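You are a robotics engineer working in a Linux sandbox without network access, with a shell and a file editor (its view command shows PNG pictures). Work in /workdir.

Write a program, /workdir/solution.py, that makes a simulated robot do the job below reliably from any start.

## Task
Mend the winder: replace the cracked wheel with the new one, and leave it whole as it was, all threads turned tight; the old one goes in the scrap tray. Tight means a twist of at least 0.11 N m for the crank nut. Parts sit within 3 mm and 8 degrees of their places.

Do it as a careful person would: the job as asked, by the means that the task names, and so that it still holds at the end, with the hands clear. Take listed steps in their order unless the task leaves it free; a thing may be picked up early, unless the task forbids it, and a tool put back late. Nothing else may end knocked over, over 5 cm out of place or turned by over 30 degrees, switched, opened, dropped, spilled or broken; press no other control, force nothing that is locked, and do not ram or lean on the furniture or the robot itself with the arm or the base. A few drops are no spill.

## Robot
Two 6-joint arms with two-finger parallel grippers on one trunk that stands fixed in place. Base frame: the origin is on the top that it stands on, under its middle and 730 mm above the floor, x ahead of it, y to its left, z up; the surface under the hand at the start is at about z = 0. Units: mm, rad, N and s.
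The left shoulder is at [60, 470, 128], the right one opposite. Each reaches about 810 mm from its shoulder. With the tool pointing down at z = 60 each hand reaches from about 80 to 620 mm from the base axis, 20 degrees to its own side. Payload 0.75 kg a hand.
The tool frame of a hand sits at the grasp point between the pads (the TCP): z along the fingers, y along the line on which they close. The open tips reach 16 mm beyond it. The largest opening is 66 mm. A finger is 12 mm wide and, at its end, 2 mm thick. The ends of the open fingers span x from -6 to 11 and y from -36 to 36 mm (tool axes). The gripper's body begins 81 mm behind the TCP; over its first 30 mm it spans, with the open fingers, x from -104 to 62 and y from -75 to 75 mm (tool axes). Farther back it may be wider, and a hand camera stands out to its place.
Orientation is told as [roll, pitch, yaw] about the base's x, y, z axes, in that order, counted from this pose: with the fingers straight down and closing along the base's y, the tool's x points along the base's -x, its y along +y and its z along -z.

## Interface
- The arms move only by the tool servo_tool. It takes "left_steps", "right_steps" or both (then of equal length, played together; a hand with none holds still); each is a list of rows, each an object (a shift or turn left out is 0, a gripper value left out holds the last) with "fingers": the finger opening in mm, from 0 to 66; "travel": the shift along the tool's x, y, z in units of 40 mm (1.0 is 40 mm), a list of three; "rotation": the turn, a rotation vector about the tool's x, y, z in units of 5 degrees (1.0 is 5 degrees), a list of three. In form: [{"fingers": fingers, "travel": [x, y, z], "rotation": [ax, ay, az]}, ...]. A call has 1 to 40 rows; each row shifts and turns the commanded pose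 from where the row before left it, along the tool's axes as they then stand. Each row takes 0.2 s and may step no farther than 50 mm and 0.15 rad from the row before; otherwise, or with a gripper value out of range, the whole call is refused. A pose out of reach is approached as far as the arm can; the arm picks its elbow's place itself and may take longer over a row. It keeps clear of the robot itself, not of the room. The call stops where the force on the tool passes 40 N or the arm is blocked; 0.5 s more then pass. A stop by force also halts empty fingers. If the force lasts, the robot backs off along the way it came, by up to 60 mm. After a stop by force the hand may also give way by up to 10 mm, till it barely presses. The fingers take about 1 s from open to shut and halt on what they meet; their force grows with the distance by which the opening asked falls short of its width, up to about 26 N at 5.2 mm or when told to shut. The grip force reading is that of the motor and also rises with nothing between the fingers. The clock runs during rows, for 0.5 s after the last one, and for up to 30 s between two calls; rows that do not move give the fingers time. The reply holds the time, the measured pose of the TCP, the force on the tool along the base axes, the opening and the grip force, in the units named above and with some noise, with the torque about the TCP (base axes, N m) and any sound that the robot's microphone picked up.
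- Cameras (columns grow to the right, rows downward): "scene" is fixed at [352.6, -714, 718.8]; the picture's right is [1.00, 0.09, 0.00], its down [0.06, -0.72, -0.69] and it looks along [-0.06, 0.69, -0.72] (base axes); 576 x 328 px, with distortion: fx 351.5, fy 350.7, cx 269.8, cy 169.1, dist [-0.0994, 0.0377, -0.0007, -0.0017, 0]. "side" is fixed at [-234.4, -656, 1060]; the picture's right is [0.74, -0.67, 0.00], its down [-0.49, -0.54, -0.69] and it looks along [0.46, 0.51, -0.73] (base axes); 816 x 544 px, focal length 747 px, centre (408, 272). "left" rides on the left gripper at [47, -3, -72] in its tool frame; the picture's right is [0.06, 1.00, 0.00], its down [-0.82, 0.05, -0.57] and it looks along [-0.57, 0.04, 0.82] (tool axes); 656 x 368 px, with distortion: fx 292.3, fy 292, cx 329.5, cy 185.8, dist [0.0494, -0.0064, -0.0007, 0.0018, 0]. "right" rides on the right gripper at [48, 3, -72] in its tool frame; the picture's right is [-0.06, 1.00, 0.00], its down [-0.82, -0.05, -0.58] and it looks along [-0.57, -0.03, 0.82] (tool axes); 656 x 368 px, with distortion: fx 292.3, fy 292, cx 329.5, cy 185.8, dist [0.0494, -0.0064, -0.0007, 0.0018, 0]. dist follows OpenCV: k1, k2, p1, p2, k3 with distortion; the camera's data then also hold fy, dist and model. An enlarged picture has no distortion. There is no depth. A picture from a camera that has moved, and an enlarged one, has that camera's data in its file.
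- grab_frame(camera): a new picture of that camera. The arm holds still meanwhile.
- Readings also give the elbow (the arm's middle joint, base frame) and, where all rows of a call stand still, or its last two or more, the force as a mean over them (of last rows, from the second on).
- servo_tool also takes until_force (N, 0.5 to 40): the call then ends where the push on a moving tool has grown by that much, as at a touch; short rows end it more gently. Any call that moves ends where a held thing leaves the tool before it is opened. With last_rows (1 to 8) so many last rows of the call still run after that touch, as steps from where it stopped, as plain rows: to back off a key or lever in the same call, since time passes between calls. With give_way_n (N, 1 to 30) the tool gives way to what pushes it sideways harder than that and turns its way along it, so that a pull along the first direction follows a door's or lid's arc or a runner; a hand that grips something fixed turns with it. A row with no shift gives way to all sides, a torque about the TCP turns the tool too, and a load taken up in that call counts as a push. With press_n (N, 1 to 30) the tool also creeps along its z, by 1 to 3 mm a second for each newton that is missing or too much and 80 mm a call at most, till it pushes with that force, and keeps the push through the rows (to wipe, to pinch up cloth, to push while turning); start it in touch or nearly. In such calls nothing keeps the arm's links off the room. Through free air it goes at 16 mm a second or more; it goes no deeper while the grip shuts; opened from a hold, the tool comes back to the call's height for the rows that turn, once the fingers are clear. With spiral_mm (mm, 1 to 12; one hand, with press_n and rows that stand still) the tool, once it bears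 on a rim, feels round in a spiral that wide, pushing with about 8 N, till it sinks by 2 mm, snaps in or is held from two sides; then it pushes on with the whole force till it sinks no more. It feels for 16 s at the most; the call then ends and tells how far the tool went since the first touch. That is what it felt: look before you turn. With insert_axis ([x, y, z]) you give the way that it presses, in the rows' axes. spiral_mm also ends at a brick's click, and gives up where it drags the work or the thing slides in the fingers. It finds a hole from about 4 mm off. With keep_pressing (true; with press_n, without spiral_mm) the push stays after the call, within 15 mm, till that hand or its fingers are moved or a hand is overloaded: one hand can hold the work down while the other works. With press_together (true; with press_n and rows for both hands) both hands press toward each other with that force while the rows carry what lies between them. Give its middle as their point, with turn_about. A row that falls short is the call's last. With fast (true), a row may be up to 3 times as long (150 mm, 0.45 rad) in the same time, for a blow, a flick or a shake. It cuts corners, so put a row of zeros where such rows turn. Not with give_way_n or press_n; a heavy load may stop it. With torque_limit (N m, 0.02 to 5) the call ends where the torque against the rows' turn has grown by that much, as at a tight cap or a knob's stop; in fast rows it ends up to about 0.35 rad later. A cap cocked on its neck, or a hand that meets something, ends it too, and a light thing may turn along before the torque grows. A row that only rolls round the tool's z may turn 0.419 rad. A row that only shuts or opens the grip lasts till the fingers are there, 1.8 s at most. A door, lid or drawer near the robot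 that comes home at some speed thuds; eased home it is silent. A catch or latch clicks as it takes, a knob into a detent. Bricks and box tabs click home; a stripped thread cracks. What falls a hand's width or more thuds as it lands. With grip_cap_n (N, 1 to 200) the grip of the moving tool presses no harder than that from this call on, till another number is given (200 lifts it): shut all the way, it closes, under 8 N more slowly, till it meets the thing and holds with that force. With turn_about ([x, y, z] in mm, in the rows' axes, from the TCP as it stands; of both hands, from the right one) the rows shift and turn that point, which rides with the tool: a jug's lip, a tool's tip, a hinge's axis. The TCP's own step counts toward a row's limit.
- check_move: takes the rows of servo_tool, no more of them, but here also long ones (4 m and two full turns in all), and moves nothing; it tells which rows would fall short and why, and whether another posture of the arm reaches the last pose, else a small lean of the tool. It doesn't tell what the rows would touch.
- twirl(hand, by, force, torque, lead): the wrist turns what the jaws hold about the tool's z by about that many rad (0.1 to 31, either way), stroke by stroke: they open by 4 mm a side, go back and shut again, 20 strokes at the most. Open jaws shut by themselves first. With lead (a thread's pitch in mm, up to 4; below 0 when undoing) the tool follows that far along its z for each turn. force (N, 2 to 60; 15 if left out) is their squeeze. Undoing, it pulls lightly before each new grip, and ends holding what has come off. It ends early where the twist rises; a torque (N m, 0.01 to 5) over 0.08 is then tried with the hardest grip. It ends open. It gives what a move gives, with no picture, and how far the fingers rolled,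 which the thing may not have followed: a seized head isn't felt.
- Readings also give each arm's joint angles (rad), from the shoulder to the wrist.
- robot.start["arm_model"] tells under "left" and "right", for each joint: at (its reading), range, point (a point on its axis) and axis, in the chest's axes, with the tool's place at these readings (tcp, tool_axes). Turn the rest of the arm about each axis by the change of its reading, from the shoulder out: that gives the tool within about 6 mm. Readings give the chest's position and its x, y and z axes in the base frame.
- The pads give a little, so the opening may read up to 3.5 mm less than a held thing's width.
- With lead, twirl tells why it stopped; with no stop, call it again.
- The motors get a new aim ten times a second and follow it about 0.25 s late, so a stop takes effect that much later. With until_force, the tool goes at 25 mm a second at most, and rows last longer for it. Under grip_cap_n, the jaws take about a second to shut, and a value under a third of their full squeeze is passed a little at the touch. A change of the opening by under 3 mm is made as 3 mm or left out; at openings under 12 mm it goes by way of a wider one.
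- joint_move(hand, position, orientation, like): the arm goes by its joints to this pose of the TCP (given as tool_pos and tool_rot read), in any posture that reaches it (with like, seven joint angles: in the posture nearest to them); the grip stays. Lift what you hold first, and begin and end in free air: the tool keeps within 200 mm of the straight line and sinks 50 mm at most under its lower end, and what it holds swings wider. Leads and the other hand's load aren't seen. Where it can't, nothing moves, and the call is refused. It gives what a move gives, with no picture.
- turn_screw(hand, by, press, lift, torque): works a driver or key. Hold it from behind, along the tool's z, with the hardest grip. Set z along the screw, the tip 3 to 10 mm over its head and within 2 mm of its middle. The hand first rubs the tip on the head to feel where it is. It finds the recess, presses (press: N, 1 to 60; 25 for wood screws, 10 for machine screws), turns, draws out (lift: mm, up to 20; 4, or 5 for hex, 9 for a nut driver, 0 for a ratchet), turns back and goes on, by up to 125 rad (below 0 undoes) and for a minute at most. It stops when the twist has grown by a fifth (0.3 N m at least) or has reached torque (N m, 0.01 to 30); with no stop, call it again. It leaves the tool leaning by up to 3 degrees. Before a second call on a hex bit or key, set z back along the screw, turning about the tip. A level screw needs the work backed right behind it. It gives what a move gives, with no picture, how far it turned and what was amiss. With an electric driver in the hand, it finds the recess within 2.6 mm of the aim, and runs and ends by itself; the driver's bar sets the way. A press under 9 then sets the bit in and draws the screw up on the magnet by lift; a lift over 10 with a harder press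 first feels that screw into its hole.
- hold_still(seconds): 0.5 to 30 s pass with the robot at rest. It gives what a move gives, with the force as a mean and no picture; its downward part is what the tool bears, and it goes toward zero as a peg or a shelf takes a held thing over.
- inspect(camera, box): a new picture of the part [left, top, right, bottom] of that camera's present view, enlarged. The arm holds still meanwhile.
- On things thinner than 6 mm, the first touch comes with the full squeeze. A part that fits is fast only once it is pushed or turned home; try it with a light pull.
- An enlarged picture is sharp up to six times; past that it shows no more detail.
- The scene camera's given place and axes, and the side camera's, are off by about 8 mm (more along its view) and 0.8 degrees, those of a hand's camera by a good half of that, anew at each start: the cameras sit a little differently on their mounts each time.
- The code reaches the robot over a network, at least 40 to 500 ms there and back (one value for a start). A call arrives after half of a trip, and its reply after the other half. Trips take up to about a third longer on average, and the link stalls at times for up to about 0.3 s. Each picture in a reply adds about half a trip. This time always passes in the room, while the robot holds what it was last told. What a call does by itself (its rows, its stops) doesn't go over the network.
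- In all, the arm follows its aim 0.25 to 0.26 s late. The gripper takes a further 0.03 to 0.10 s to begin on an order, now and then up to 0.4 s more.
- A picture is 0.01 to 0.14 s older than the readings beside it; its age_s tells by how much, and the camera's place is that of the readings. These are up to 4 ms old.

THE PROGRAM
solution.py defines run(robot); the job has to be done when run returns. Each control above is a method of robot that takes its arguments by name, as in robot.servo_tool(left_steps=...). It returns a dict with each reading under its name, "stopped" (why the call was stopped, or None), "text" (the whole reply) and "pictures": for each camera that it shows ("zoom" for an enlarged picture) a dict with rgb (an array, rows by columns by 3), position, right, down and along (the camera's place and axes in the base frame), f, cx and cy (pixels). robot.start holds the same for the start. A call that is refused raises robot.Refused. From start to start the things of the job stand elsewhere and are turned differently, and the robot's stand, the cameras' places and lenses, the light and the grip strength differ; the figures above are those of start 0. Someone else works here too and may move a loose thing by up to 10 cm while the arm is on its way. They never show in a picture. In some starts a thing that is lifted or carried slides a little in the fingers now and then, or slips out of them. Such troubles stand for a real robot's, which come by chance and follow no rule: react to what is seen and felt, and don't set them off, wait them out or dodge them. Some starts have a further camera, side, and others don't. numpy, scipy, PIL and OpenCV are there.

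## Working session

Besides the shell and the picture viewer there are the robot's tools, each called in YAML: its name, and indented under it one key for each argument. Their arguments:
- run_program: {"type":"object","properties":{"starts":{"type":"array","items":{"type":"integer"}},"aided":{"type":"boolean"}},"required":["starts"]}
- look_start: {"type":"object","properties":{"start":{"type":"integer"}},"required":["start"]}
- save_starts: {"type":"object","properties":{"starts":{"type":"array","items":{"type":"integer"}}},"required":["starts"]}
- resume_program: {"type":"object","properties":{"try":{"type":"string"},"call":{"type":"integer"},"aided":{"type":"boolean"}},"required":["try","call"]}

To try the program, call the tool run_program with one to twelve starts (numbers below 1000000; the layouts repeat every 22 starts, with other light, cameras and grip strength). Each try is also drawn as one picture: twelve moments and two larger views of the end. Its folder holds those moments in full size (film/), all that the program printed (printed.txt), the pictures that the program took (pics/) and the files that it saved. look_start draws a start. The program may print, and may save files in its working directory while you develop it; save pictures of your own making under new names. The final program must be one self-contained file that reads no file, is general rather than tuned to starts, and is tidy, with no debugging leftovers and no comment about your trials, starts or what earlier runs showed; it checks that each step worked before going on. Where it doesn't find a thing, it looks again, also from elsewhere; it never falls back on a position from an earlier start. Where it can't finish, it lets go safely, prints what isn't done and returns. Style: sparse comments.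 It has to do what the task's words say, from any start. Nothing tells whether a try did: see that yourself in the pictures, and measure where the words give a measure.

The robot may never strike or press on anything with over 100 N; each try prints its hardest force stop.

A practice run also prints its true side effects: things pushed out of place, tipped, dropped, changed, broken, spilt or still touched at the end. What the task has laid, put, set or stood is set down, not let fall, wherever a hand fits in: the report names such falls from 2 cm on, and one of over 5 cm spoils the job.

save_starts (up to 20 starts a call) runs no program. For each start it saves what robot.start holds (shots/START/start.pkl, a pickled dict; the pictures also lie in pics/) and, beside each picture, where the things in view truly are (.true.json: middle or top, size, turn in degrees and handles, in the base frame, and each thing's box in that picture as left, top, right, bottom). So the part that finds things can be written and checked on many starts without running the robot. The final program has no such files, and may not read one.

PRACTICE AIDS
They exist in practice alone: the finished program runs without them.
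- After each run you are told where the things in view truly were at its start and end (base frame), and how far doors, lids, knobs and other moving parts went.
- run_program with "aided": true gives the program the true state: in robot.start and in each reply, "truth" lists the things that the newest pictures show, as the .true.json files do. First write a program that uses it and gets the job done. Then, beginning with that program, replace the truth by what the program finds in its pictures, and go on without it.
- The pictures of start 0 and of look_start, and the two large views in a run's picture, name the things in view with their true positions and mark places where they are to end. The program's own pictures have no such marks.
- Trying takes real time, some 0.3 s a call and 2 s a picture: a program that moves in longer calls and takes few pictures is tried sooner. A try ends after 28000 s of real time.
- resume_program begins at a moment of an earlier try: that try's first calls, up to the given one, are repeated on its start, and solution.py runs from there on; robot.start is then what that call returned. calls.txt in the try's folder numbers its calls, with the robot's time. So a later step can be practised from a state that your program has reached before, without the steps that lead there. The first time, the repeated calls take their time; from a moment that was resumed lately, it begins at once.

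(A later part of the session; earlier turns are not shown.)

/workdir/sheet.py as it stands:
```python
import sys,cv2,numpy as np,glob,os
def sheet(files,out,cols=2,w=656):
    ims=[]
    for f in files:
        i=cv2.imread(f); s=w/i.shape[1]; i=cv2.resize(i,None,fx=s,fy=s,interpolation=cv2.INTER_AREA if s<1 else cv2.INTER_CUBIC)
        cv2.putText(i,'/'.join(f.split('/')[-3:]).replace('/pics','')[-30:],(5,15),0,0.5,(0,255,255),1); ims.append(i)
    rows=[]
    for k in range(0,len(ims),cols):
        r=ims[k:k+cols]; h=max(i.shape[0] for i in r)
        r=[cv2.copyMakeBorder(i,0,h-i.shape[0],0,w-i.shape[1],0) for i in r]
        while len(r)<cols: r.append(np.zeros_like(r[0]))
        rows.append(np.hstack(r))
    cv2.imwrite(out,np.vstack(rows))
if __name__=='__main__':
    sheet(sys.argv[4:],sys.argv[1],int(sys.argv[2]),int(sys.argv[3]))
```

```bash
cd /workdir && cat -n src/g_job.py; cat dev/wrap.py
```

```text
     1	# ---------------------------------------------------------------- the job
     2	
     3	PITCH = 1.0
     4	STROKE = 5.0
     5	NUT_HOLD = 20
     6	WANTED_TWIST, LEAST_TWIST = 0.19, 0.14
     7	ANY_TURN = np.radians(np.arange(-180, 180, 15))
     8	LEANS = np.array([-0.45, -0.3, -0.15, 0, 0.15, 0.3, 0.45])
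     9	
    10	
    11	class Job(Workplace):
    12	    def __init__(self, robot):
    13	        super().__init__(robot)
    14	        self.nut_arm = self.stray = None
    15	        self.calibrated = []
    16	        self.scrapped = self.tight = False
    17	
    18	    def steps_left(self):
    19	        on, stripped = self.mounted, self.old_wheel not in self.mounted
    20	        steps = [("find the winder", self.survey, bool(self.calibrated)),
    21	                 ("get back the part that fell", self.retrieve, self.stray is None),
    22	                 ("take the nut off", self.undo_nut, stripped or self.nut not in on),
    23	                 ("take the crank off", self.take_off_crank, stripped or self.crank not in on),
    24	                 ("take the cracked wheel off", self.take_off_wheel, stripped),
    25	                 ("put the cracked wheel in the tray", self.scrap_wheel, self.scrapped),
    26	                 ("fit the new wheel", self.fit_wheel, self.new_wheel in on),
    27	                 ("fit the crank", self.fit_crank, stripped and self.crank in on),
    28	                 ("start the nut on its thread", self.start_nut, stripped and self.nut in on),
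    29	                 ("tighten the nut", self.tighten_nut, self.tight)]
    30	        return [(name, step) for name, step, done in steps if not done]
    31	
    32	    # ------------------------------------------------------------ finding one's bearings
    33	
    34	    def survey(self):
    35	        scene = View(self.robot.start["pictures"]["scene"])
    36	        views = [(scene, scene.told)]
    37	        for arm in self.arms:
    38	            arm.lens.hide_fingers(arm.mount, arm.gap)
    39	            views.append((arm.lens, arm.lens.told))
    40	        for thing, z, half in ((self.winder, 0, 250), (self.tray, BOARD_TOP, 450), (self.new_wheel, BOARD_TOP, 450)):
    41	            _, x, y, yaw = match_patterns(views, thing.patterns, (340, 50), half, thing.yaws, 5, 1)[0]
    42	            say('start', thing.name, _, x, y, yaw)  # dev
    43	            self.world.put(thing, flat(x, y, z, yaw), spread(20, 0.01, 1e-4, 0.12))
    44	        self.dress()
    45	        for arm in self.arms:
    46	            self.rest(arm)
    47	            for shift in ((-10, 50 * arm.side, 0), (0, -60 * arm.side, 30), None):
    48	                if arm.find_mount() or shift is None:
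    49	                    break
    50	                arm.glide(flat(*shift) @ arm.tool())
    51	        self.nut_arm = min(self.arms, key=lambda arm: arm.stretch(self.over_axle(90, 0)))
    52	        self.calibrate(self.nut_arm)
    53	        self.dress()
    54	
    55	    def dress(self):
    56	        self.world.put(self.board, self.on_winder(), spread(0, 0, 0, 0))
    57	        self.crank.pose, self.nut.pose = self.on_winder(z=CRANK_SEAT), self.on_winder(z=NUT_SEAT)
    58	
    59	    def calibrate(self, arm):
    60	        """Look at the winder from two sides."""
    61	        if arm not in self.calibrated:
    62	            self.find_fixture(arm, self.winder, 2)
    63	            arm.glide(arm.eased(self.over_axle(160, 0, x=-25)))
    64	            self.look_at_winder(arm, 0)
    65	            self.calibrated.append(arm)
    66	
    67	    def mount(self, thing):
    68	        self.mounted.append(thing)
    69	        if thing is self.new_wheel:
    70	            self.winder.model, thing.pose = winder_model("white"), None
    71	
    72	    def is_seated(self, arm, thing):
    73	        """Look whether the part that was just let go of sits down on the axle."""
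    74	        self.world.put(thing, thing.pose, spread(2, 4, 0.04, 0.1))
    75	        if self.look(arm, thing, least=0.45):
    76	            return self.off_axle(thing.pose) < 8 and thing.pose[2, 3] < thing.seat + 3 and tilt(thing.pose) < 0.1
    77	        return False
    78	
    79	    # ------------------------------------------------------------ the nut
    80	
    81	    def nut_grip(self, arm, T, roll):
    82	        """The tool on the axis of a nut at T, with the wrist at this roll."""
    83	        return tool_pose(T[:3, 3] + [0, 0, NUT_HOLD], arm.bearing(T) + roll)
    84	
    85	    def reach_for_nut(self, arm):
    86	        yaw = -QUARTER * arm.side
    87	        arm.fingers(34)
    88	        self.travel(arm, arm.eased(self.over_axle(135, yaw)))
    89	        self.look_at_winder(arm)
    90	        height = self.nut.pose[2, 3]
    91	        self.world.put(self.nut, self.on_winder(z=height), spread(0.5, 0.3 + 0.5 * (height > 70), 0.002, 0.002))
    92	        arm.settle(self.over_axle(height + NUT_HOLD + 19, yaw), 1.5, 3)
    93	        arm.settle(self.over_axle(height + NUT_HOLD, yaw), 1.5, 2)
    94	
    95	    def regrip_nut(self, arm, roll):
    96	        arm.roll(roll - arm.rolled(), opening=32)
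    97	        self.world.loosen(self.nut, spread(1.5, 0.3, 0, 0))
    98	        if not (self.look(arm, self.nut, reach=2.5) or self.look(arm, self.nut, reach=6)):
    99	            self.stray = self.nut
   100	            raise Trouble("the nut is not on the stud")
   101	        arm.settle(self.nut_grip(arm, self.nut.pose, roll), 0.9, 1.5)
   102	        say('grip', p6(inv(self.nut.pose) @ arm.tool()))  # dev
   103	        arm.fingers(18)
   104	        if abs(arm.gap - 24.5) > 3:
   105	            raise Trouble("the fingers missed the nut")
   106	
   107	    def turn_nut(self, arm, angle):
   108	        rise = PITCH * angle / (2 * np.pi)
   109	        arm.roll(angle, rise)
   110	        self.nut.pose = raised(self.nut.pose, rise)
   111	
   112	    def nut_is_free(self, arm):
   113	        before = arm.tool()
   114	        for pull in (2.5, 4):
   115	            start = arm.tool()
   116	            arm.glide(raised(start, pull), learn=False)
   117	            say('pull', round(arm.tool()[2, 3] - start[2, 3], 1), arm.reply[arm.name + '_force'])  # dev
   118	            if arm.tool()[2, 3] - start[2, 3] < pull / 2 and arm.push() < -5:
   119	                arm.glide(before, learn=False)
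   120	                return False
   121	        return True
   122	
   123	    def undo_nut(self):
   124	        arm = self.nut_arm
   125	        self.reach_for_nut(arm)
   126	        for _ in range(14):
   127	            self.regrip_nut(arm, -STROKE / 2)
   128	            self.turn_nut(arm, STROKE)
   129	            depth = (inv(arm.tool()) @ self.nut.pose)[2, 3]
   130	            if self.nut.pose[2, 3] > THREAD_END - 0.35 and self.nut_is_free(arm):
   131	                break
   132	        else:
   133	            raise Trouble("the nut does not come off")
   134	        self.carry(arm, self.nut, pose((0, 0, depth), DOWN))
   135	        arm.fingers(0)
   136	        self.lift(arm)
   137	        self.put_aside(arm)
   138	
   139	    def start_nut(self):
   140	        arm, nut = self.nut_arm, self.nut
   141	        yaw = -QUARTER * arm.side
   142	        self.pick(arm, nut, [nut.hold(a) for a in ANY_TURN], yaw)
   143	        self.travel(arm, arm.eased(self.over_axle(125, yaw, x=-20)))
   144	        self.look_at_winder(arm)
   145	        arm.glide(self.over_axle(106, yaw))
   146	        arm.roll(STROKE / 2 - arm.rolled())
   147	        self.check_grip(arm, 0.002)
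   148	        if np.hypot(*arm.grip[:2, 3]) > 2 or tilt(arm.grip) > 0.06 or arm.grip[2, 3] > 24:
   149	            raise Trouble("the nut is askew in the fingers")
   150	        arm.grip = pose(arm.grip[:3, 3], DOWN)
   151	        for _ in range(3):
   152	            seat = self.on_winder(z=THREAD_END)
   153	            self.slip_on(arm, flat(*seat[:3, 3], arm.bearing(seat) + STROKE / 2), STUD_TOP - THREAD_END, 1.2)
   154	            arm.roll(-STROKE, -PITCH * STROKE / (2 * np.pi))
   155	            if not self.nut_is_free(arm):
   156	                break
   157	            arm.roll(STROKE)
   158	        else:
   159	            raise Trouble("the thread does not take")
   160	        arm.held = None
   161	        self.world.put(nut, self.on_winder(z=THREAD_END - 0.8), spread(1, 0.4, 0.002, 0.002))
   162	        self.mount(nut)
   163	
   164	    def steady_twist(self, arm):
   165	        readings = [arm.twist_felt()]
   166	        for _ in range(2):
   167	            arm.servo([{}])
   168	            readings.append(arm.twist_felt())
   169	        return np.mean(readings)
   170	
   171	    def creep_tight(self, arm, friction):
   172	        """Turn on in small steps for the rest of the stroke; gives the greatest twist that was borne."""
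   173	        twist, best, loaded = 0, 0, 0
   174	        while arm.rolled() > -STROKE / 2 and best < WANTED_TWIST and loaded < 1.2:
   175	            step = 0.3 if twist < 0.04 else 0.08
   176	            self.turn_nut(arm, -step)
   177	            twist = arm.twist_felt() - friction
   178	            if twist > LEAST_TWIST:
   179	                twist = self.steady_twist(arm) - friction
   180	            best, loaded = max(best, twist), loaded + step * (best > 0.08)
   181	            say('twist', round(arm.rolled(), 2), round(twist, 3), arm.gap)  # dev
   182	        return best
   183	
   184	    def tighten_nut(self):
   185	        arm = self.nut_arm
   186	        if self.active is not arm or self.off_axle(arm.tool()) > 8 or arm.tool()[2, 3] > THREAD_END + NUT_HOLD + 5:
   187	            self.reach_for_nut(arm)
   188	        idle, borne = [], [0]
   189	        for _ in range(14):
   190	            self.regrip_nut(arm, STROKE / 2)
   191	            free_run = (self.nut.pose[2, 3] - NUT_SEAT - 0.45) / PITCH * 2 * np.pi
   192	            if free_run > 0.5:
   193	                self.turn_nut(arm, -min(free_run, STROKE))
   194	                idle.append(arm.twist_felt())
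   195	            if free_run < STROKE - 0.5:
   196	                borne.append(self.creep_tight(arm, np.median(idle) if idle else 0.07))
   197	                if borne[-1] > WANTED_TWIST or min(borne[-2:]) > LEAST_TWIST:
   198	                    break
   199	        else:
   200	            raise Trouble("the nut does not get tight")
   201	        say('friction', np.round(idle, 2))  # dev
   202	        arm.roll(-arm.rolled(), opening=32)
   203	        self.world.loosen(self.nut, spread(1.5, 0.5, 0, 0))
   204	        if not self.look(arm, self.nut, reach=3) or self.nut.pose[2, 3] > NUT_SEAT + 1.5:
   205	            raise Trouble("the nut is not down on the crank")
   206	        self.tight = True
   207	        arm.glide(arm.eased(raised(arm.tool(), 50)), pace=12)
   208	
   209	    # ------------------------------------------------------------ crank and wheels
   210	
   211	    def lean_at_axle(self, thing):
   212	        """The lean with which the left hand, its camera toward the spindle, works at the axle."""
   213	        return min(np.arange(0, 0.4, 0.03), key=lambda lean: lean + max(
   214	            self.left.stretch(self.on_winder(z=STUD_TOP + 5) @ thing.hold(QUARTER, lean)), EASY_REACH))
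   215	
   216	    def take_off_crank(self):
   217	        arm, crank = self.left, self.crank
   218	        self.calibrate(arm)
   219	        hold = crank.hold(QUARTER, self.lean_at_axle(crank))
   220	        self.pick(arm, crank, [hold], QUARTER)
   221	        self.put_aside(arm)
   222	
   223	    def take_off_wheel(self):
   224	        arm, wheel = self.nut_arm, self.old_wheel
   225	        if arm is self.right:
   226	            self.find_fixture(arm, self.tray, 5)
   227	        self.winder.model, wheel.pose = winder_model(), self.on_winder(z=WHEEL_SEAT)
   228	        self.pick(arm, wheel, [wheel.hold(*h) for h in grid(ANY_TURN, LEANS)], QUARTER if arm is self.left else 0)
   229	        if arm is self.left:
   230	            self.hand_over()
   231	
   232	    def hand_over(self):
   233	        """Set the left hand's load down where the right one reaches it."""
   234	        self.park(self.left, grid(np.arange(180, 230, 4), [-20, 0, 20]), self.right)
   235	
   236	    def scrap_wheel(self):
   237	        arm, wheel = self.right, self.old_wheel
   238	        holds = [wheel.hold(*h) for h in grid(ANY_TURN, LEANS)]
   239	        if arm.held is None:
   240	            if wheel.pose[1, 3] > 60:
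   241	                self.pick(self.left, wheel, holds, -QUARTER)
   242	                self.hand_over()
   243	            self.find_fixture(arm, self.tray, 5)
   244	            self.find_part(arm, wheel)
   245	            self.pick(arm, wheel, holds, 0)
   246	        for y in (-60, -240):
   247	            spot = self.on_winder(-130, y)[:2, 3]
   248	            spot *= max(1, (TRUNK_CLEARANCE + 10) / np.linalg.norm(spot))
   249	            if arm.tool()[1, 3] > spot[1] + 30:
   250	                self.travel(arm, self.clear_of(arm, tool_pose((*spot, 0), 0)))
   251	        wheel_turn = heading(tool_pose((0, 0, 0), 0) @ arm.grip)
   252	        self.travel(arm, flat(*self.tray.pose[:2, 3], TRAY_FLOOR + 45, wheel_turn) @ inv(arm.grip))
   253	        self.world.loosen(self.tray, spread(4, 0, 0, 0.04))
   254	        if not self.look(arm, self.tray, reach=10):
   255	            raise Trouble("the tray is not where it stood")
   256	        self.set_down(arm, flat(*self.tray.pose[:2, 3], TRAY_FLOOR, wheel_turn))
   257	        self.world.put(wheel, wheel.pose, spread(4, 3, 0.04, 0.1))
   258	        if not (self.look(arm, wheel, reach=8) and wheel.pose[2, 3] < TRAY_FLOOR + 6 and tilt(wheel.pose) < 0.1):
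   259	            self.stray = wheel
   260	            raise Trouble("the cracked wheel does not lie flat in the tray")
   261	        self.scrapped = True
   262	
   263	    def boss_turn(self, arm, wheel):
   264	        view = arm.close_up(apply(wheel, grid([-16, 16], [-16, 16], [38])))
   265	        if self.new_wheel.pose is not None:
   266	            self.world.observe(arm, view, self.new_wheel, 3, 0.4)
   267	            wheel = self.new_wheel.pose
   268	        yaw, clarity = boss_yaw(view, inv(arm.camera()) @ wheel)
   269	        say('boss', np.degrees(yaw), clarity)  # dev
   270	        if clarity < 1.3:
   271	            raise Trouble("the wheel's square boss cannot be made out")
   272	        return yaw
   273	
   274	    def square_up(self, arm):
   275	        """Turn the new wheel's frame to its square boss."""
   276	        yaw = self.boss_turn(arm, self.new_wheel.pose)
   277	        self.new_wheel.pose = self.new_wheel.pose @ flat(yaw=yaw)
   278	
   279	    def fit_wheel(self):
   280	        arm, wheel = self.left, self.new_wheel
   281	        self.find_part(arm, wheel)
   282	        lean = self.lean_at_axle(wheel)
   283	        self.pick(arm, wheel, [wheel.hold(k * QUARTER, lean) for k in range(4)], QUARTER / 2, self.square_up)
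   284	        arm.grip = arm.grip @ flat(yaw=QUARTER * round((-QUARTER - heading(pose(R=DOWN) @ arm.grip)) / QUARTER))
   285	        beside = self.on_winder(-100, 0, STUD_TOP + 12)
   286	        self.travel(arm, beside @ inv(arm.grip))
   287	        self.look_at_winder(arm, 3)
   288	        arm.glide(self.on_winder(z=STUD_TOP + 12) @ inv(arm.grip), pace=18)
   289	        self.check_grip(arm, 0.002)
   290	        self.slip_on(arm, self.on_winder(z=WHEEL_SEAT), STUD_TOP - WHEEL_SEAT, 1.2)
   291	        self.let_go(arm)
   292	        if not self.is_seated(arm, wheel):
   293	            self.stray = wheel
   294	            raise Trouble("the new wheel is not down on its seat")
   295	        self.mount(wheel)
   296	
   297	    def fit_crank(self):
   298	        arm, crank = self.left, self.crank
   299	        self.travel(arm, self.on_winder(z=WHEEL_SEAT + 50) @ self.new_wheel.hold(QUARTER, self.lean_at_axle(crank)))
   300	        self.look_at_winder(arm, 3)
   301	        boss = wrap(self.boss_turn(arm, self.on_winder(z=WHEEL_SEAT)) + 0.5, QUARTER) - 0.5
   302	        self.pick(arm, crank, [crank.hold(QUARTER, self.lean_at_axle(crank))], QUARTER)
   303	        self.travel(arm, self.on_winder(0, 25, STUD_TOP + 15) @ inv(arm.grip))
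   304	        self.look_at_winder(arm)
   305	        self.check_grip(arm)
   306	        seat = self.on_winder(z=CRANK_SEAT, yaw=boss)
   307	        arm.glide(raised(seat, STUD_TOP + 8 - CRANK_SEAT) @ inv(arm.grip))
   308	        arm.settle(raised(seat, STUD_TOP + 5 - CRANK_SEAT) @ inv(arm.grip), 2, 3)
   309	        self.slip_on(arm, seat, BOSS_TOP - CRANK_SEAT, 0.8)
   310	        if abs(boss) > 0.03:
   311	            arm.glide(self.on_winder(z=CRANK_SEAT + 1) @ inv(arm.grip), learn=False)
   312	        self.let_go(arm)
   313	        if not self.is_seated(arm, crank) or abs(between(self.on_winder(), crank.pose)[5]) > 0.1:
   314	            self.stray = crank
   315	            raise Trouble("the crank does not sit on the boss as it did")
   316	        self.mount(crank)
   317	
   318	    # ------------------------------------------------------------ mishaps
   319	
   320	    def let_go_safely(self):
   321	        """Put down what is held and bring the hand up."""
   322	        arm = self.active
   323	        if arm is None:
   324	            return
   325	        if arm.held and arm.holds(arm.held):
   326	            try:
   327	                self.lift(arm)
   328	                self.put_aside(arm)
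   329	            except Trouble:
   330	                if arm.held and arm.holds(arm.held):
   331	                    raise
   332	        if arm.held:
   333	            self.stray, arm.held = arm.held, None
   334	            fall = arm.tool() @ arm.grip
   335	            self.stray.pose = flat(*fall[:2, 3], 0, heading(fall))
   336	        elif arm.gap < 45:
   337	            arm.fingers(arm.gap + 9)
   338	        arm.glide(arm.eased(self.clear_of(arm, arm.tool())), pace=12)
   339	
   340	    def recover(self):
   341	        self.let_go_safely()
   342	        if self.active in self.calibrated and not self.stray:
   343	            self.find_fixture(self.active, self.winder, 8)
   344	
   345	    def retrieve(self):
   346	        """Find the part that fell, and move it if it is in the way."""
   347	        arm, thing = self.active, self.stray
   348	        if thing in self.mounted:
   349	            self.mounted.remove(thing)
   350	        self.find_part(arm, thing)
   351	        _, y, z = thing.pose[:3, 3]
   352	        lies_free = (tilt(thing.pose) < 0.12 and z < BOARD_TOP + 2.5
   353	                     and self.world.room(apply(raised(thing.pose, 24), thing.sole), thing).min() > 15)
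   354	        if thing is self.nut and self.off_axle(thing.pose) < 5:
   355	            self.mount(thing)
   356	        elif not (lies_free and (self.scrapped or thing is self.old_wheel or abs(y) > 130)):
   357	            turns = [QUARTER, -QUARTER] if thing is self.crank else ANY_TURN
   358	            self.pick(arm, thing, [thing.hold(*h) for h in grid(turns, LEANS)], -QUARTER * arm.side)
   359	            self.put_aside(arm)
   360	        self.stray = None
   361	
   362	    def work(self):
   363	        failures = Counter()
   364	        while self.steps_left() and max(failures.values(), default=0) < 5:
   365	            name, step = self.steps_left()[0]
   366	            say('=====', name)  # dev
   367	            try:
   368	                step()
   369	            except (Trouble, self.robot.Refused) as trouble:
   370	                print(f"Could not {name} at this go: {trouble}.")
   371	                failures[name] += 1
   372	                try:
   373	                    self.recover()
   374	                except (Trouble, self.robot.Refused) as trouble:
   375	                    print(f"Could not recover: {trouble}.")
   376	        try:
   377	            self.let_go_safely()
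   378	            for arm in self.arms:
   379	                self.rest(arm)
   380	        except (Trouble, self.robot.Refused) as trouble:
   381	            print(f"Could not bring the hands to rest: {trouble}.")
   382	        left = [name for name, _ in self.steps_left()]
   383	        print("Not done: " + "; ".join(left) + "." if left else "The winder is mended.")
   384	
   385	
   386	def run(robot):
   387	    Job(robot).work()


# ---------------------------------------------------------------- development wrapper
import pickle, os, time, traceback, zlib, base64
np.set_printoptions(precision=2, suppress=True, linewidth=200)
class Rec:
    def __init__(s, robot): s.r=robot; s.start=robot.start; s.Refused=robot.Refused; s.log=[]; s.n=0; s.clock=0
    def __getattr__(s, name):
        def call(**k):
            try: r=getattr(s.r,name)(**k)
            except s.Refused as e:
                s.log.append((name,k,{'refused':str(e)})); print('   refused',name,str(e)[:300]); raise
            s.n+=1; s.clock=r.get('clock',s.clock)
            keep=dict(r)
            if 'pictures' in r: keep['pictures']={c:dict(p,rgb=cv2.imencode('.png',p['rgb'])[1].ravel()) for c,p in r['pictures'].items()}
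            s.log.append((name,k,keep))
            extra=[l for l in r['text'].split('\n') if not l.startswith(('left_','right_','chest','clock','left joints','right joints','truth','taken')) and 'times; it has' not in l and l.strip()]
            if extra or r.get('stopped'): print(f'   [{s.n}] {name} >',r.get('stopped'),' | '.join(extra)[:300])
            return r
        return call
REC=None; STATE=None
def say(*a): print(f'[{REC.n} {REC.clock:.0f}s]',*a)
def p6(T):
    if T[2,2]<0: T=T@pose(R=DOWN)
    return f'{T[:3,3].round(1)} yaw {np.degrees(heading(T)):.1f} tip {np.degrees(T[:2,2]).round(1)}'
_fit=fit_edges; FITS=[]
def fit_edges(view,model,expected,cov,others=(),start=None,reach=5):
    f=_fit(view,model,expected,cov,others,start,reach)
    FITS.append((REC.n,view,model,f,others,expected)); del FITS[:-40]
    return f
def overlay(view,model,T,others,sc=1.5):
    im=cv2.resize(view.rgb[...,::-1].astype(np.uint8),None,fx=sc,fy=sc,interpolation=cv2.INTER_CUBIC)
    rows,px,n,c=visible_edges(view,model,T,others)
    if len(rows):
        off,ok=seek_edges(view,px,n,c,3)
        P=lambda x:tuple((((x+.5)*sc-.5)*16).round().astype(int).tolist())
        for u,m,o,k in zip(px,n,off,ok):
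            t=m[::-1]*[2,-2]
            cv2.line(im,P(u-t),P(u+t),(0,255,0) if k and abs(o)<1.3+view.focal[0]/1500 else (255,0,255) if k else (255,100,0),2,cv2.LINE_AA,4)
    return im
def report(tag,f):
    for n,view,model,g,others,exp in FITS[::-1]:
        if g is f:
            d=between(exp,f.pose); sd=np.sqrt(np.diag(f.cov))
            say(f'see {tag}: n {f.count} share {f.share:.2f} d {d[:3].round(1)} {np.degrees(d[3:]).round(1)} sd {sd[:3].round(1)} {np.degrees(sd[3:]).round(1)}')
            os.makedirs('ov',exist_ok=True); cv2.imwrite(f'ov/{n:03d}_{tag.replace(" ","_")}.jpg',overlay(view,model,f.pose,others)); return
def restore(robot):
    S=pickle.loads(zlib.decompress(base64.b64decode(STATE)))
    live=robot.start; robot.start=S['start']; job=Job(robot); robot.start=live
    items={x.name:x for x in job.arms+job.world.things}
    def back(v):
        if isinstance(v,tuple) and len(v)==2 and isinstance(v[0],str) and v[0]=='@': return items.get(v[1])
        if isinstance(v,dict): return {back(k):back(x) for k,x in v.items()}
        if isinstance(v,(list,tuple)): return type(v)(back(x) for x in v)
        return v
    for name,d in S['items'].items():
        if name in items: items[name].__dict__.update(back(d))
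    job.__dict__.update(back(S['job']))
    old=S['slots']; names=[n for n in old if n in items]
    io=np.concatenate([np.arange(old[n].start,old[n].stop) for n in names]); inew=np.concatenate([np.arange(job.world.slot[items[n]].start,job.world.slot[items[n]].stop) for n in names])
    job.world.cov[np.ix_(inew,inew)]=S['cov'][np.ix_(io,io)]
    job.world.last_posture={a:a.q for a in job.arms}
    robot.n=S['n']
    return job
_run=run
def run(robot):
    global REC
    REC=Rec(robot); first=dict(REC.start); t0=time.process_time()
    try:
        if STATE: resumed(restore(REC))
        else: _run(REC)
    except Exception: print(traceback.format_exc())
    finally:
        say('cpu',round(time.process_time()-t0))
        pickle.dump((first,REC.log),open('rec.pkl','wb'))
```

```bash
cd /workdir && cat dev/t19.py; echo ------; cat dev/cur.py; echo ------; cat dev/t12.py; echo -----; cat dev/replay.py; echo ----; cat dev/mkstate.py
```

```text
exec(open('/workdir/dev/t12.py').read().split("if __name__")[0])
import json
from cur import shots_of
E=[]
for n in range(0,40):
    class R: start=pickle.load(open(f'/workdir/shots/{n}/start.pkl','rb'))
    j=Job(R)
    tr=json.load(open(glob.glob(f'/workdir/shots/{n}/pics/*scene*.true.json')[0]))
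    if n==0: print(tr)
    T={t['name']:t for t in (tr if isinstance(tr,list) else tr['things'])}
    scene=View(R.start['pictures']['scene']); views=[(scene,scene.told)]
    for arm in j.arms: arm.lens.hide_fingers(arm.mount,arm.gap); views.append((arm.lens,arm.lens.told))
    s,x,y,yaw=match_patterns(views,j.tray.patterns,(340,50),450,j.tray.yaws,5,1)[0]
    s2,x2,y2,yaw2=match_patterns(views,j.winder.patterns,(340,50),250,j.winder.yaws,5,1)[0]
    t=T['scrap tray']; p=np.array(t.get('middle',t.get('top')))[:2]
    E.append([x-p[0],y-p[1],np.degrees(yaw),x2-p[0],y2-p[1]-300,s]); 
print(np.array(E))
------
"""current vision code as globals, with overlay()"""
import sys; sys.path.insert(0,'/workdir/dev')
from replay import *
exec(''.join(open('/workdir/src/'+f).read() for f in ('a_geo.py','b_models.py','c_vision.py')))
w=open('/workdir/dev/wrap.py').read(); exec(w[w.index('def overlay'):w.index('def report')]); exec(w[w.index('def p6'):w.index('_fit=')])
np.set_printoptions(precision=2,suppress=True,linewidth=200)
def sheet(ims,cols=3,w=500,out='/workdir/pics/a.png'):
    ims=[cv2.resize(i,(w,int(i.shape[0]*w/i.shape[1])),interpolation=cv2.INTER_AREA) for i in ims]
    h=max(i.shape[0] for i in ims); ims=[np.pad(i,((0,h-i.shape[0]),(0,0),(0,0))) for i in ims]
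    while len(ims)%cols: ims.append(ims[0]*0)
    cv2.imwrite(out,np.vstack([np.hstack(ims[i:i+cols]) for i in range(0,len(ims),cols)]))
def shots_of(run):
    f=f'/tmp/shots_{os.path.basename(run)}.pkl'
    if not os.path.exists(f):
        g,S=replay(run)
        pickle.dump({n:dict(s,view=s['view'].__dict__) for n,s in S.items()},open(f,'wb'))
    S=pickle.load(open(f,'rb'))
    for s in S.values():
        v=View.__new__(View); v.__dict__=s['view']; s['view']=v
    return S
------
import sys,pickle; sys.path.insert(0,'/workdir/dev')
from replay import *
import glob
exec(''.join(open(f).read() for f in sorted(glob.glob('/workdir/src/*.py'))))
w=open('/workdir/dev/wrap.py').read(); exec(w[w.index('def overlay'):w.index('def report')]); exec(w[w.index('def p6'):w.index('_fit=')])
np.set_printoptions(precision=2,suppress=True,linewidth=200)
say=print
def mk(n,ax):
    class R: start=pickle.load(open(f'/workdir/shots/{n}/start.pkl','rb'))
    j=Job(R); j.winder.pose=flat(*ax); j.tray.pose=flat(ax[0],ax[1]-300,8); j.new_wheel.pose=flat(ax[0]-55,ax[1]+180,8); j.dress()
    j.nut_arm=min(j.arms,key=lambda arm: arm.stretch(j.over_axle(90,0))); return j
if __name__=='__main__':
  import time
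  for ax in ((372,-10),(272,-10),(322,-10),(322,40),(310,40),(322,90),(372,90),(372,140)):
    j=mk(0,ax); out=[]
    def sd(arm,place): 
        t=arm.held; arm.held=None; t.pose=j.world.resting(t,*place[:2,3],heading(place)); out.append(f'{t.name}: {p6(place)} -> z {t.pose[2,3]:.1f} tilt {np.degrees(tilt(t.pose)):.1f}')
    j.set_down=sd; t0=time.time()
    def at(arm,T): arm.q=arm.solve(T,arm.path([T],50)[-1],arm.tool)[0]
    a=j.nut_arm; at(a,j.nut_grip(a,j.on_winder(z=90),2.5)); j.carry(a,j.nut,pose((0,0,20),DOWN)); j.put_aside(a)
    a=j.left; ln=j.lean_at_axle(j.crank); h=j.crank.hold(QUARTER,ln); at(a,j.on_winder(z=92)@h); j.carry(a,j.crank,inv(h)); j.put_aside(a)
    a=j.nut_arm; w=j.old_wheel; j.winder.model,w.pose=winder_model(),j.on_winder(z=30)
    H=[w.hold(*h) for h in grid(ANY_TURN,LEANS)]
    h=j.best_hold(a,w,H,QUARTER if a is j.left else 0); out.append('wheel hold '+p6(h)+f' strain {a.strain(j.on_winder(z=92)@h):.0f} room {j.world.room(apply(w.pose@h,hand_points(56)[16:]),w).min():.0f}')
    if a is j.left:
        at(a,j.on_winder(z=92)@h); j.carry(a,w,inv(h)); j.hand_over(); h=j.best_hold(j.right,w,H,0); out.append('right hold '+p6(w.pose@h))
    print(ax,j.nut_arm.name,'lean',ln,j.lean_at_axle(j.new_wheel),round(time.time()-t0,1)); print('   '+'\n   '.join(out))
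-----
"""Offline replay: exec a run's own solution.py against its recorded replies; keeps (n, view, camera pose in winder frame)."""
import pickle, cv2, numpy as np, os, sys, io, contextlib
class Stop(BaseException): pass
def load(run):
    st,log=pickle.load(open(f'{run}/rec.pkl','rb'))
    for name,k,r in log:
        for p in r.get('pictures',{}).values():
            if p['rgb'].ndim<3: p['rgb']=cv2.imdecode(p['rgb'],1)
    return st,log
def replay(run,src=None,quiet=True,until=10**9):
    st,log=load(run)
    class Fake:
        start=st; Refused=type('Refused',(Exception,),{}); i=0
        def __getattr__(s,name):
            def call(**k):
                if s.i>=len(log) or g['REC'].n>=until:
                    for a,c in g.get('CMD',[]): a.command=c
                    raise Stop('end')
                g['CMD']=[(a,a.command) for a in getattr(g.get('JOB'),'arms',[])]
                n,kk,r=log[s.i]; s.i+=1
                if n!=name: raise Stop(f'call {s.i}: {name} vs {n}')
                if 'refused' in r: raise s.Refused(r['refused'])
                return r
            return call
    g={'__name__':'sol'}
    cwd=os.getcwd(); code=open(src or f'{run}/solution.py').read()
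    os.makedirs('/tmp/rp',exist_ok=True); os.chdir('/tmp/rp')
    exec(code,g)
    shots={}
    oc=g['World'].observe
    def obs(self,arm,view,thing,*a,**k):
        ok=oc(self,arm,view,thing,*a,**k)
        shots[g['REC'].n]=dict(view=view,cam=arm.camera(),tool=arm.tool(),gap=arm.gap,poses={t.name:t.pose for t in self.things})
        return ok
    g['World'].observe=obs
    op=g['Arm'].picture
    def pic(arm,*a,**k):
        v=op(arm,*a,**k); W=g.get('WORLD')
        shots[g['REC'].n]=dict(view=v,cam=arm.camera(),tool=arm.tool(),gap=arm.gap,poses={t.name:t.pose for t in W.things} if W else {})
        return v
    g['Arm'].picture=pic
    oi=g['World'].__init__
    def init(self,*a): oi(self,*a); g['WORLD']=self
    g['World'].__init__=init
    g['pickle']=type('P',(),dict(dump=staticmethod(lambda *a:None),dumps=staticmethod(pickle.dumps),loads=staticmethod(pickle.loads),load=staticmethod(pickle.load)))
    oj=g['Job'].__init__
    def jinit(self,*a): g['JOB']=self; oj(self,*a)
    g['Job'].__init__=jinit
    try:
        with contextlib.redirect_stdout(io.StringIO()) if quiet else contextlib.nullcontext(): g['run'](Fake())
    except Stop as e:
        if str(e)!='end': print('replay:',e)
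    os.chdir(cwd)
    return g,shots
def rect(g,shot,at,half,step=0.06,grid=5):
    v=shot['view']; line=np.arange(-half,half,step)
    P=np.stack([*np.meshgrid(line,-line),np.zeros((len(line),)*2)],-1)
    px=v.project(g['apply'](g['inv'](shot['cam'])@at,P))
    im=g['sample'](v.rgb,px)[...,::-1].astype(np.uint8).copy()
    for k in np.arange(-(half//grid)*grid,half,grid):
        c=int(round((k+half)/step))
        for j in range(0,len(line),12):
            im[j:j+2,c:c+1]=(255,0,0) if k else (0,0,255); im[c:c+1,j:j+2]=(255,0,0) if k else (0,0,255)
    return im
----
"""mkstate.py RUN N: state of the job just before call N+1 -> dev/state.py"""
import sys,zlib,base64,gc
sys.path.insert(0,'/workdir/dev')
from replay import *
run,N=sys.argv[1],int(sys.argv[2])
g,_=replay(run,until=N)
job=g['JOB']
items=job.arms+job.world.things
def plain(v):
    if any(v is x for x in items): return ('@',v.name)
    if isinstance(v,dict): return {plain(k):plain(x) for k,x in v.items()}
    if isinstance(v,(list,tuple)): return type(v)(plain(x) for x in v)
    if v is None or isinstance(v,(np.ndarray,np.generic,int,float,str,bool)): return v
    raise TypeError
def fields(o,skip=()):
    d={}
    for k,v in o.__dict__.items():
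        if k in skip: continue
        try: d[k]=plain(v)
        except TypeError: pass
    return d
st=dict(pickle.loads(zlib.decompress(base64.b64decode(g['STATE'])))['start'] if g.get('STATE') else load(run)[0])
st['pictures']={c:dict(p,rgb=np.zeros_like(p['rgb'])) for c,p in st['pictures'].items()}
for x in job.arms: x.reply={k:v for k,v in x.reply.items() if k!='pictures'}
S=dict(start=st,n=N,items={x.name:fields(x,('patterns','yaws')) for x in items},job=fields(job,('arms',)),cov=job.world.cov,slots={x.name:job.world.slot[x] for x in items})
open('/workdir/dev/state.py','w').write('STATE='+repr(base64.b64encode(zlib.compress(pickle.dumps(S))))+'\n')
print('state at',g['REC'].n,list(S['job']))
```

```bash
cd /workdir && cat runs/019_start0/printed.txt | cut -c1-220 | tail -120
```

```text
[0 0s] ===== find the winder
[0 0s] start winder 3.3966305 365 -5 0.0
[0 0s] start tray 1.0277927 365 -300 -0.08726646259971647
[0 0s] start new wheel 2.7997627 365 245 0.0
[3 6s] see mount: n 92 share 1.00 d [-0.4  0.1 -4.8] [ 0. -0. -0.] sd [0.  0.1 0.1] [0.1 0.1 0.1]
[3 6s] mount [ 46.73  -3.31 -70.9 ] [ 47.1   -3.38 -66.15]
[6 12s] see mount: n 96 share 0.98 d [-1.8 -0.3  2.5] [ 0.  -0.1 -0.2] sd [0.1 0.1 0.1] [0.1 0.1 0.1]
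[6 12s] mount [ 46.94   3.13 -71.54] [ 48.61   3.51 -74.06]
[8 16s] candidates [[1.12, 367.5, -12.5, 0.0], [0.79, 367.5, 10.0, 0.0], [0.72, 367.5, -35.0, 0.14]]
[8 16s] see winder: n 159 share 0.93 d [  0.8 -10.1   0.3] [-0.3  1.4  2.9] sd [0.2 0.3 0.5] [0.4 0.4 0.2]
[8 16s]     winder [374.7 -11.2   0. ] yaw 2.9 tip [0. 0.] | tool [372.  -40.  214.8] yaw 89.8 tip [-5.9 -7.2]
[10 20s] see winder: n 186 share 0.95 d [ 1.7  1.  -0. ] [ 0.1  0.1 -0.1] sd [0.2 0.1 0.2] [0.1 0.1 0.1]
[10 20s]     winder [376.9 -10.8  -0. ] yaw 1.3 tip [ 0. -0.] | tool [348.2  -9.6 161.3] yaw 1.1 tip [-3.  -4.2]
[10 20s] ===== take the nut off
[13 26s] see winder: n 105 share 0.97 d [-0.2  0.1 -0.3] [0.  0.  0.1] sd [0.1 0.3 0.2] [0.3 0.2 0.3]
[13 26s]     winder [376.9 -10.8  -0. ] yaw 1.3 tip [ 0. -0.] | tool [375.3  -9.2 139.1] yaw 91.2 tip [-4.2 -5.8]
[20 35s] see nut: n 84 share 0.88 d [ 0.2 -1.  -0.3] [0.  0.2 0.2] sd [0.1 0.1 0.2] [0.2 0.3 1.4]
[20 35s]     nut [376.9 -10.9  69. ] yaw 1.3 tip [ 0. -0.] | tool [375.8 -10.8  87. ] yaw -14.2 tip [0.1 0.3]
[26 44s] grip [ 0.8  0.2 20.7] yaw -89.2 tip [-0.2 -0.1]
[30 50s] see nut: n 88 share 0.92 d [-0.7  0.1  0.1] [ 0.1 -0.1  0. ] sd [0.2 0.1 0.2] [0.3 0.3 1.2]
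[30 50s]     nut [376.3 -11.1  69.8] yaw 1.3 tip [ 0. -0.] | tool [377.1 -11.6  84.2] yaw -159.8 tip [-0.   0.2]
[33 63s] grip [ 0.4 -0.4 19.5] yaw -89.0 tip [-0.1  0.2]
[37 69s] see nut: n 84 share 0.88 d [-0.1  0.1  0.1] [ 0. -0. -0.] sd [0.1 0.1 0.2] [0.2 0.2 1.2]
[37 69s]     nut [376.2 -11.   70.6] yaw 1.3 tip [ 0. -0.] | tool [375.9 -11.7  89.5] yaw -160.5 tip [0.1 0.4]
[45 87s] grip [-1.7 -1.7 19.2] yaw -89.1 tip [0.5 0.5]
[49 94s] see nut: n 82 share 0.85 d [ 0.  -0.1  0. ] [-0. -0. -0.] sd [0.1 0.1 0.2] [0.2 0.2 1.2]
[49 94s]     nut [376.2 -11.1  71.4] yaw 1.3 tip [ 0. -0.] | tool [375.4 -11.6  91.1] yaw -160.1 tip [0.2 0.2]
[57 112s] grip [-0.1 -0.8 19.3] yaw -89.0 tip [0.  0.2]
[61 118s] see nut: n 85 share 0.89 d [ 0.1 -0.1  0.2] [-0. -0. -0.] sd [0.1 0.1 0.1] [0.2 0.2 1.2]
[61 118s]     nut [376.4 -11.2  72.4] yaw 1.3 tip [ 0. -0.] | tool [377.5 -10.   93.8] yaw -160.7 tip [-0.2 -0.4]
Could not take the nut off at this go: the right hand does not get to its place.
[73 146s] candidates [[1.12, 376.5, -7.61, 0.02], [0.76, 376.5, 14.89, 0.02], [0.76, 376.5, -30.11, 0.09]]
[73 146s] see winder: n 155 share 0.95 d [-0.6 -0.7 -0. ] [-0.1 -0.  -0. ] sd [0.1 0.3 0.4] [0.2 0.2 0.2]
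[73 146s]     winder [375.9 -10.5   0. ] yaw 1.0 tip [-0.  0.] | tool [377.5 -45.5 222.3] yaw 89.7 tip [-6.1 -8.2]
[73 146s] ===== take the nut off
[76 150s] see winder: n 104 share 0.96 d [0.5 0.4 0.2] [-0. -0. -0.] sd [0.1 0.3 0.2] [0.2 0.2 0.3]
[76 150s]     winder [376.4  -9.9   0. ] yaw 0.9 tip [-0.  0.] | tool [376.3 -10.3 135.6] yaw 90.8 tip [-4.  -5.7]
[83 159s] see nut: n 86 share 0.90 d [ 0.3 -1.3 -0.5] [-0.   0.1 -0. ] sd [0.1 0.1 0.2] [0.2 0.2 1.1]
[83 159s]     nut [376.4 -10.4  72.3] yaw 0.9 tip [ 0. -0.] | tool [374.9  -9.8  91.6] yaw -14.1 tip [0.2 0.3]
[86 164s] grip [-0.5  0.1 18.6] yaw -88.7 tip [-0.1 -0. ]
[90 171s] see nut: n 88 share 0.92 d [-0.3  0.3  0.2] [ 0.1 -0.   0. ] sd [0.1 0.1 0.2] [0.2 0.2 1.1]
[90 171s]     nut [376.2 -10.3  73.1] yaw 0.9 tip [ 0. -0.] | tool [377.1 -11.2  89.8] yaw -159.4 tip [0.2 0.4]
[93 184s] grip [ 0.1 -0.7 21.1] yaw -88.8 tip [0.1 0.2]
[97 190s] see nut: n 88 share 0.92 d [-0.1 -0.  -0.2] [-0.  0.  0.] sd [0.1 0.1 0.2] [0.2 0.2 1.1]
[97 190s]     nut [376.2 -10.4  73.7] yaw 0.9 tip [ 0. -0.] | tool [375.9 -10.   94.7] yaw -160.4 tip [-0.  0.]
[105 208s] grip [ 0.6 -0.1 23.2] yaw -88.8 tip [-0.2  0.1]
[109 215s] see nut: n 83 share 0.86 d [-0.1 -0.2  0. ] [-0.  0.  0.] sd [0.1 0.1 0.2] [0.2 0.2 1.1]
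[109 215s]     nut [376.1 -10.6  74.5] yaw 0.9 tip [ 0. -0.] | tool [376.3 -11.7  98.2] yaw -159.8 tip [-0.3  0.1]
[114 229s] grip [-0.3  0.5 20.6] yaw -88.7 tip [ 0.1 -0.2]
[117 236s] pull 2.9 [-1.0, -1.8, -2.0]
[118 237s] pull 3.0 [-1.4, -2.8, -1.3]
[122 244s] see held nut: n 72 share 0.87 d [ 0.1 -0.1  0.4] [ 0.3  0.4 -0. ] sd [0.3 0.1 0.3] [0.4 0.5 1.7]
[122 244s]     grip [-0.2  0.2 20.9] yaw 0.0 tip [-0.4  0.3]
[126 250s] set down [ 230.3 -150.6    1.1] yaw -166.3 tip [-0.1 -0.2] 8.7
[128 254s] ===== take the crank off
[131 262s] candidates [[1.3, 371.15, -9.3, 0.02], [1.01, 371.15, -31.8, 0.02], [0.91, 348.65, -19.3, 0.37]]
[131 262s] see winder: n 278 share 0.98 d [-6.6  2.5 -0.9] [0.1 1.2 1.5] sd [0.1 0.3 0.4] [0.2 0.1 0.1]
[131 262s]     winder [375.9  -8.9   0. ] yaw 1.4 tip [-0.  0.] | tool [379.7  26.9 214.8] yaw -91.2 tip [-7.8 10.5]
[133 267s] see winder: n 183 share 0.95 d [0.3 1.8 0.4] [ 0.1 -0.3 -0.2] sd [0.2 0.1 0.2] [0.1 0.1 0.1]
[133 267s]     winder [375.9  -8.6   0. ] yaw 0.2 tip [-0.  0.] | tool [349.9 -11.4 159.7] yaw 0.9 tip [-5.1  9.1]
[136 273s] see crank: n 81 share 0.93 d [-0.3  1.1  0.5] [-2.4  1.5 -4.9] sd [0.1 0.2 0.5] [0.6 0.3 0.1]
[136 273s]     crank [376.3  -9.1  58.4] yaw -4.4 tip [1.5 2.3] | tool [376.1   2.1 125.6] yaw 90.3 tip [-0.4 11.9]
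[139 278s] pick [ 0.13 -0.48 -0.08  0.    0.    0.  ]
[143 286s] see held crank: n 85 share 0.89 d [ 0.2 -0.2  0.3] [-2.5 -0.5  0.8] sd [0.1 0.1 0.4] [0.4 0.3 0.1]
[143 286s]     grip [ 0.1 13.4 17.2] yaw 89.1 tip [0.7 9.5]
[145 290s] set down [201.3 148.1   0.1] yaw -24.3 tip [-0.3  0.2] 3.9
[147 293s] ===== take the cracked wheel off
[150 302s] candidates [[0.63, 385.0, -292.5, -0.09], [0.56, 362.5, -295.0, 0.12], [0.55, 407.5, -292.5, -0.02]]
[150 302s] see tray: n 44 share 1.00 d [ 9.7 15.8  1.2] [ 0.1 -0.1  5.6] sd [0.3 0.6 0.5] [0.2 0.3 0.4]
[150 302s]     tray [ 375.2 -285.5    8. ] yaw 0.5 tip [ 0. -0.] | tool [ 367.5 -333.3  169.6] yaw 89.6 tip [0.4 0.6]
[153 308s] see cracked wheel: n 101 share 0.91 d [ 0.7 -1.7 -0.3] [-0.7  0.5  0.1] sd [0.2 0.1 0.2] [0.3 0.3 5.8]
[153 308s]     cracked wheel [376.4 -10.2  29.9] yaw 0.4 tip [0.5 0.7] | tool [370.7  -6.  102.3] yaw 1.0 tip [-16.4  -0.1]
[167 325s] pick [ 2.46  0.43 -0.03  0.    0.   -0.  ]
[169 330s] ===== put the cracked wheel in the tray
[173 338s] see tray: n 11 share 0.61 d [0.1 3.2 0.4] [ 0.1 -0.1  0.2] sd [4.4 1.1 1.4] [0.4 0.3 0.6]
Could not put the cracked wheel in the tray at this go: the tray is not where it stood.
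   [175] servo_tool > None right hand out of reach, approached as far as the arm can: row 10 (row 10: the arm would meet the robot's body; short by 8.0 mm and 0.0 rad)
Could not recover: the right arm was stopped: out of reach.
[175 344s] ===== put the cracked wheel in the tray
[179 349s] see tray: n 11 share 0.58 d [0.1 3.1 0.2] [ 0.  -0.   0.3] sd [5.9 1.1 1.4] [0.4 0.3 0.6]
Could not put the cracked wheel in the tray at this go: the tray is not where it stood.
   [181] servo_tool > None right hand out of reach, approached as far as the arm can: row 10 (row 10: the arm would meet the robot's body; short by 8.0 mm and 0.0 rad)
Could not recover: the right arm was stopped: out of reach.
[181 354s] ===== put the cracked wheel in the tray
[185 359s] see tray: n 11 share 0.58 d [0.  2.3 0.1] [ 0.  -0.   0.1] sd [7.2 1.1 1.4] [0.4 0.3 0.6]
Could not put the cracked wheel in the tray at this go: the tray is not where it stood.
   [187] servo_tool > None right hand out of reach, approached as far as the arm can: row 10 (row 10: the arm would meet the robot's body; short by 8.0 mm and 0.0 rad)
Could not recover: the right arm was stopped: out of reach.
[187 365s] ===== put the cracked wheel in the tray
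[191 370s] see tray: n 11 share 0.55 d [0.  3.  0.1] [ 0.  -0.   0.1] sd [8.2 1.1 1.4] [0.4 0.3 0.6]
Could not put the cracked wheel in the tray at this go: the tray is not where it stood.
   [193] servo_tool > None right hand out of reach, approached as far as the arm can: row 10 (row 10: the arm would meet the robot's body; short by 8.0 mm and 0.0 rad)
Could not recover: the right arm was stopped: out of reach.
[193 376s] ===== put the cracked wheel in the tray
[197 381s] see tray: n 11 share 0.55 d [0.  2.8 0.1] [ 0.  -0.   0.1] sd [9.1 1.1 1.4] [0.4 0.3 0.6]
Could not put the cracked wheel in the tray at this go: the tray is not where it stood.
   [199] servo_tool > None right hand out of reach, approached as far as the arm can: row 10 (row 10: the arm would meet the robot's body; short by 8.0 mm and 0.0 rad)
Could not recover: the right arm was stopped: out of reach.
   [202] servo_tool > None right hand out of reach, approached as far as the arm can: row 1 (row 1: the arm would meet the robot's body; short by 21.0 mm and 0.017 rad)
Could not bring the hands to rest: the right arm was stopped: out of reach.
Not done: put the cracked wheel in the tray; fit the new wheel; fit the crank; start the nut on its thread; tighten the nut.
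[202 390s] cpu 12
```

```bash
cd /workdir && sed -i "s/p=np.array(t.get('middle',t.get('top')))\[:2\]/p=np.array(t['centre'])[:2]/; /if n==0: print(tr)/d" dev/t19.py && time python3 dev/t19.py
```

```text
[[ -7.     5.     0.    -7.     5.     2.38]
 [ -7.   -15.     0.    -7.     5.     1.71]
 [  8.    -5.    -5.    -2.    15.     2.28]
 [  3.     0.     0.    -7.     5.     2.78]
 [ 18.   -15.     0.    -2.     0.     0.75]
 [ -2.    10.     0.     3.    15.     1.63]
 [  3.   -15.     0.     3.    -5.     1.88]
 [-17.    20.    -5.    18.    15.     1.77]
 [-12.   -20.     0.     8.    25.     0.75]
 [  8.   -25.     0.   -12.    10.     1.91]
 [ -7.   -30.     0.    -2.     0.     1.13]
 [ 33.     5.     0.    18.    20.     0.99]
 [ 33.    -5.   -35.   -22.   -10.     1.39]
 [-12.    15.     5.   -32.    10.     1.02]
 [  3.    -5.    -5.    -2.    -5.     2.21]
 [  8.     5.     0.    -7.    -5.     2.04]
 [  8.     5.    -5.     8.    -5.     1.71]
 [ 13.    -5.     0.    13.     5.     1.5 ]
 [ -7.     5.     5.    -2.     5.     2.34]
 [-12.    20.     0.    -2.    15.     1.78]
 [ -2.    20.     0.     3.     0.     1.16]
 [-32.   -20.     0.    -2.     0.     1.27]
 [ -2.     0.     0.    -7.     5.     2.65]
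 [ 23.     0.    -5.    18.     0.     1.79]
 [ 13.     0.     0.     8.    15.     2.39]
 [ -2.     0.    -5.     8.     0.     2.38]
 [ -2.   -15.     5.    -7.   -15.     1.94]
 [  8.   -15.     5.     3.    15.     1.12]
 [  8.    10.     0.     8.    -5.     2.35]
 [-12.    10.     0.    -7.    10.     1.46]
 [ -2.   -15.     0.     8.    15.     1.38]
 [-37.    20.     0.    -7.    10.     2.08]
 [  8.   -15.     0.     3.    -5.     1.98]
 [ 43.    10.     0.    28.     5.     1.71]
 [ 13.     5.     0.   -12.   -15.     2.17]
 [ 18.    15.     0.    13.     5.     1.58]
 [ 23.     0.    -5.    18.    10.     1.2 ]
 [ 13.     0.     0.   -12.   -10.     1.39]
 [ -2.     0.     5.    -2.     5.     1.22]
 [  8.    -5.     0.     8.     5.     1.89]]
real	0m25.675s
user	0m23.742s
sys	0m0.289s
```

```bash
cd /workdir && ls runs/019_start0/pics | head -80; python3 sheet.py pics/a.png 2 700 runs/019_start0/pics/*150* runs/019_start0/pics/*173* 2>&1 | tail -3
```

```text
000_left.json
000_left.png
000_right.json
000_right.png
000_scene.json
000_scene.png
000_side.json
000_side.png
004_zoom.json
004_zoom.png
008_zoom.json
008_zoom.png
010_right.json
010_right.png
013_right.json
013_right.png
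017_right.json
017_right.png
025_zoom.json
025_zoom.png
038_zoom.json
038_zoom.png
047_zoom.json
047_zoom.png
063_zoom.json
063_zoom.png
078_zoom.json
078_zoom.png
093_right.json
093_right.png
096_right.json
096_right.png
104_zoom.json
104_zoom.png
112_zoom.json
112_zoom.png
121_zoom.json
121_zoom.png
135_zoom.json
135_zoom.png
150_zoom.json
150_zoom.png
160_left.json
160_left.png
163_left.json
163_left.png
166_zoom.json
166_zoom.png
174_zoom.json
174_zoom.png
182_right.json
182_right.png
185_right.json
185_right.png
207_right.json
207_right.png
213_right.json
213_right.png
220_right.json
220_right.png
227_right.json
227_right.png
233_right.json
233_right.png
    i=cv2.imread(f); s=w/i.shape[1]; i=cv2.resize(i,None,fx=s,fy=s,interpolation=cv2.INTER_AREA if s<1 else cv2.INTER_CUBIC)
                         ^^^^^^^
AttributeError: 'NoneType' object has no attribute 'shape'
```

```bash
cd /workdir && python3 sheet.py pics/a.png 2 750 runs/019_start0/pics/182_right.png runs/019_start0/pics/207_right.png runs/019_start0/pics/000_right.png runs/019_start0/pics/000_scene.png
```

```text
(no output)
```

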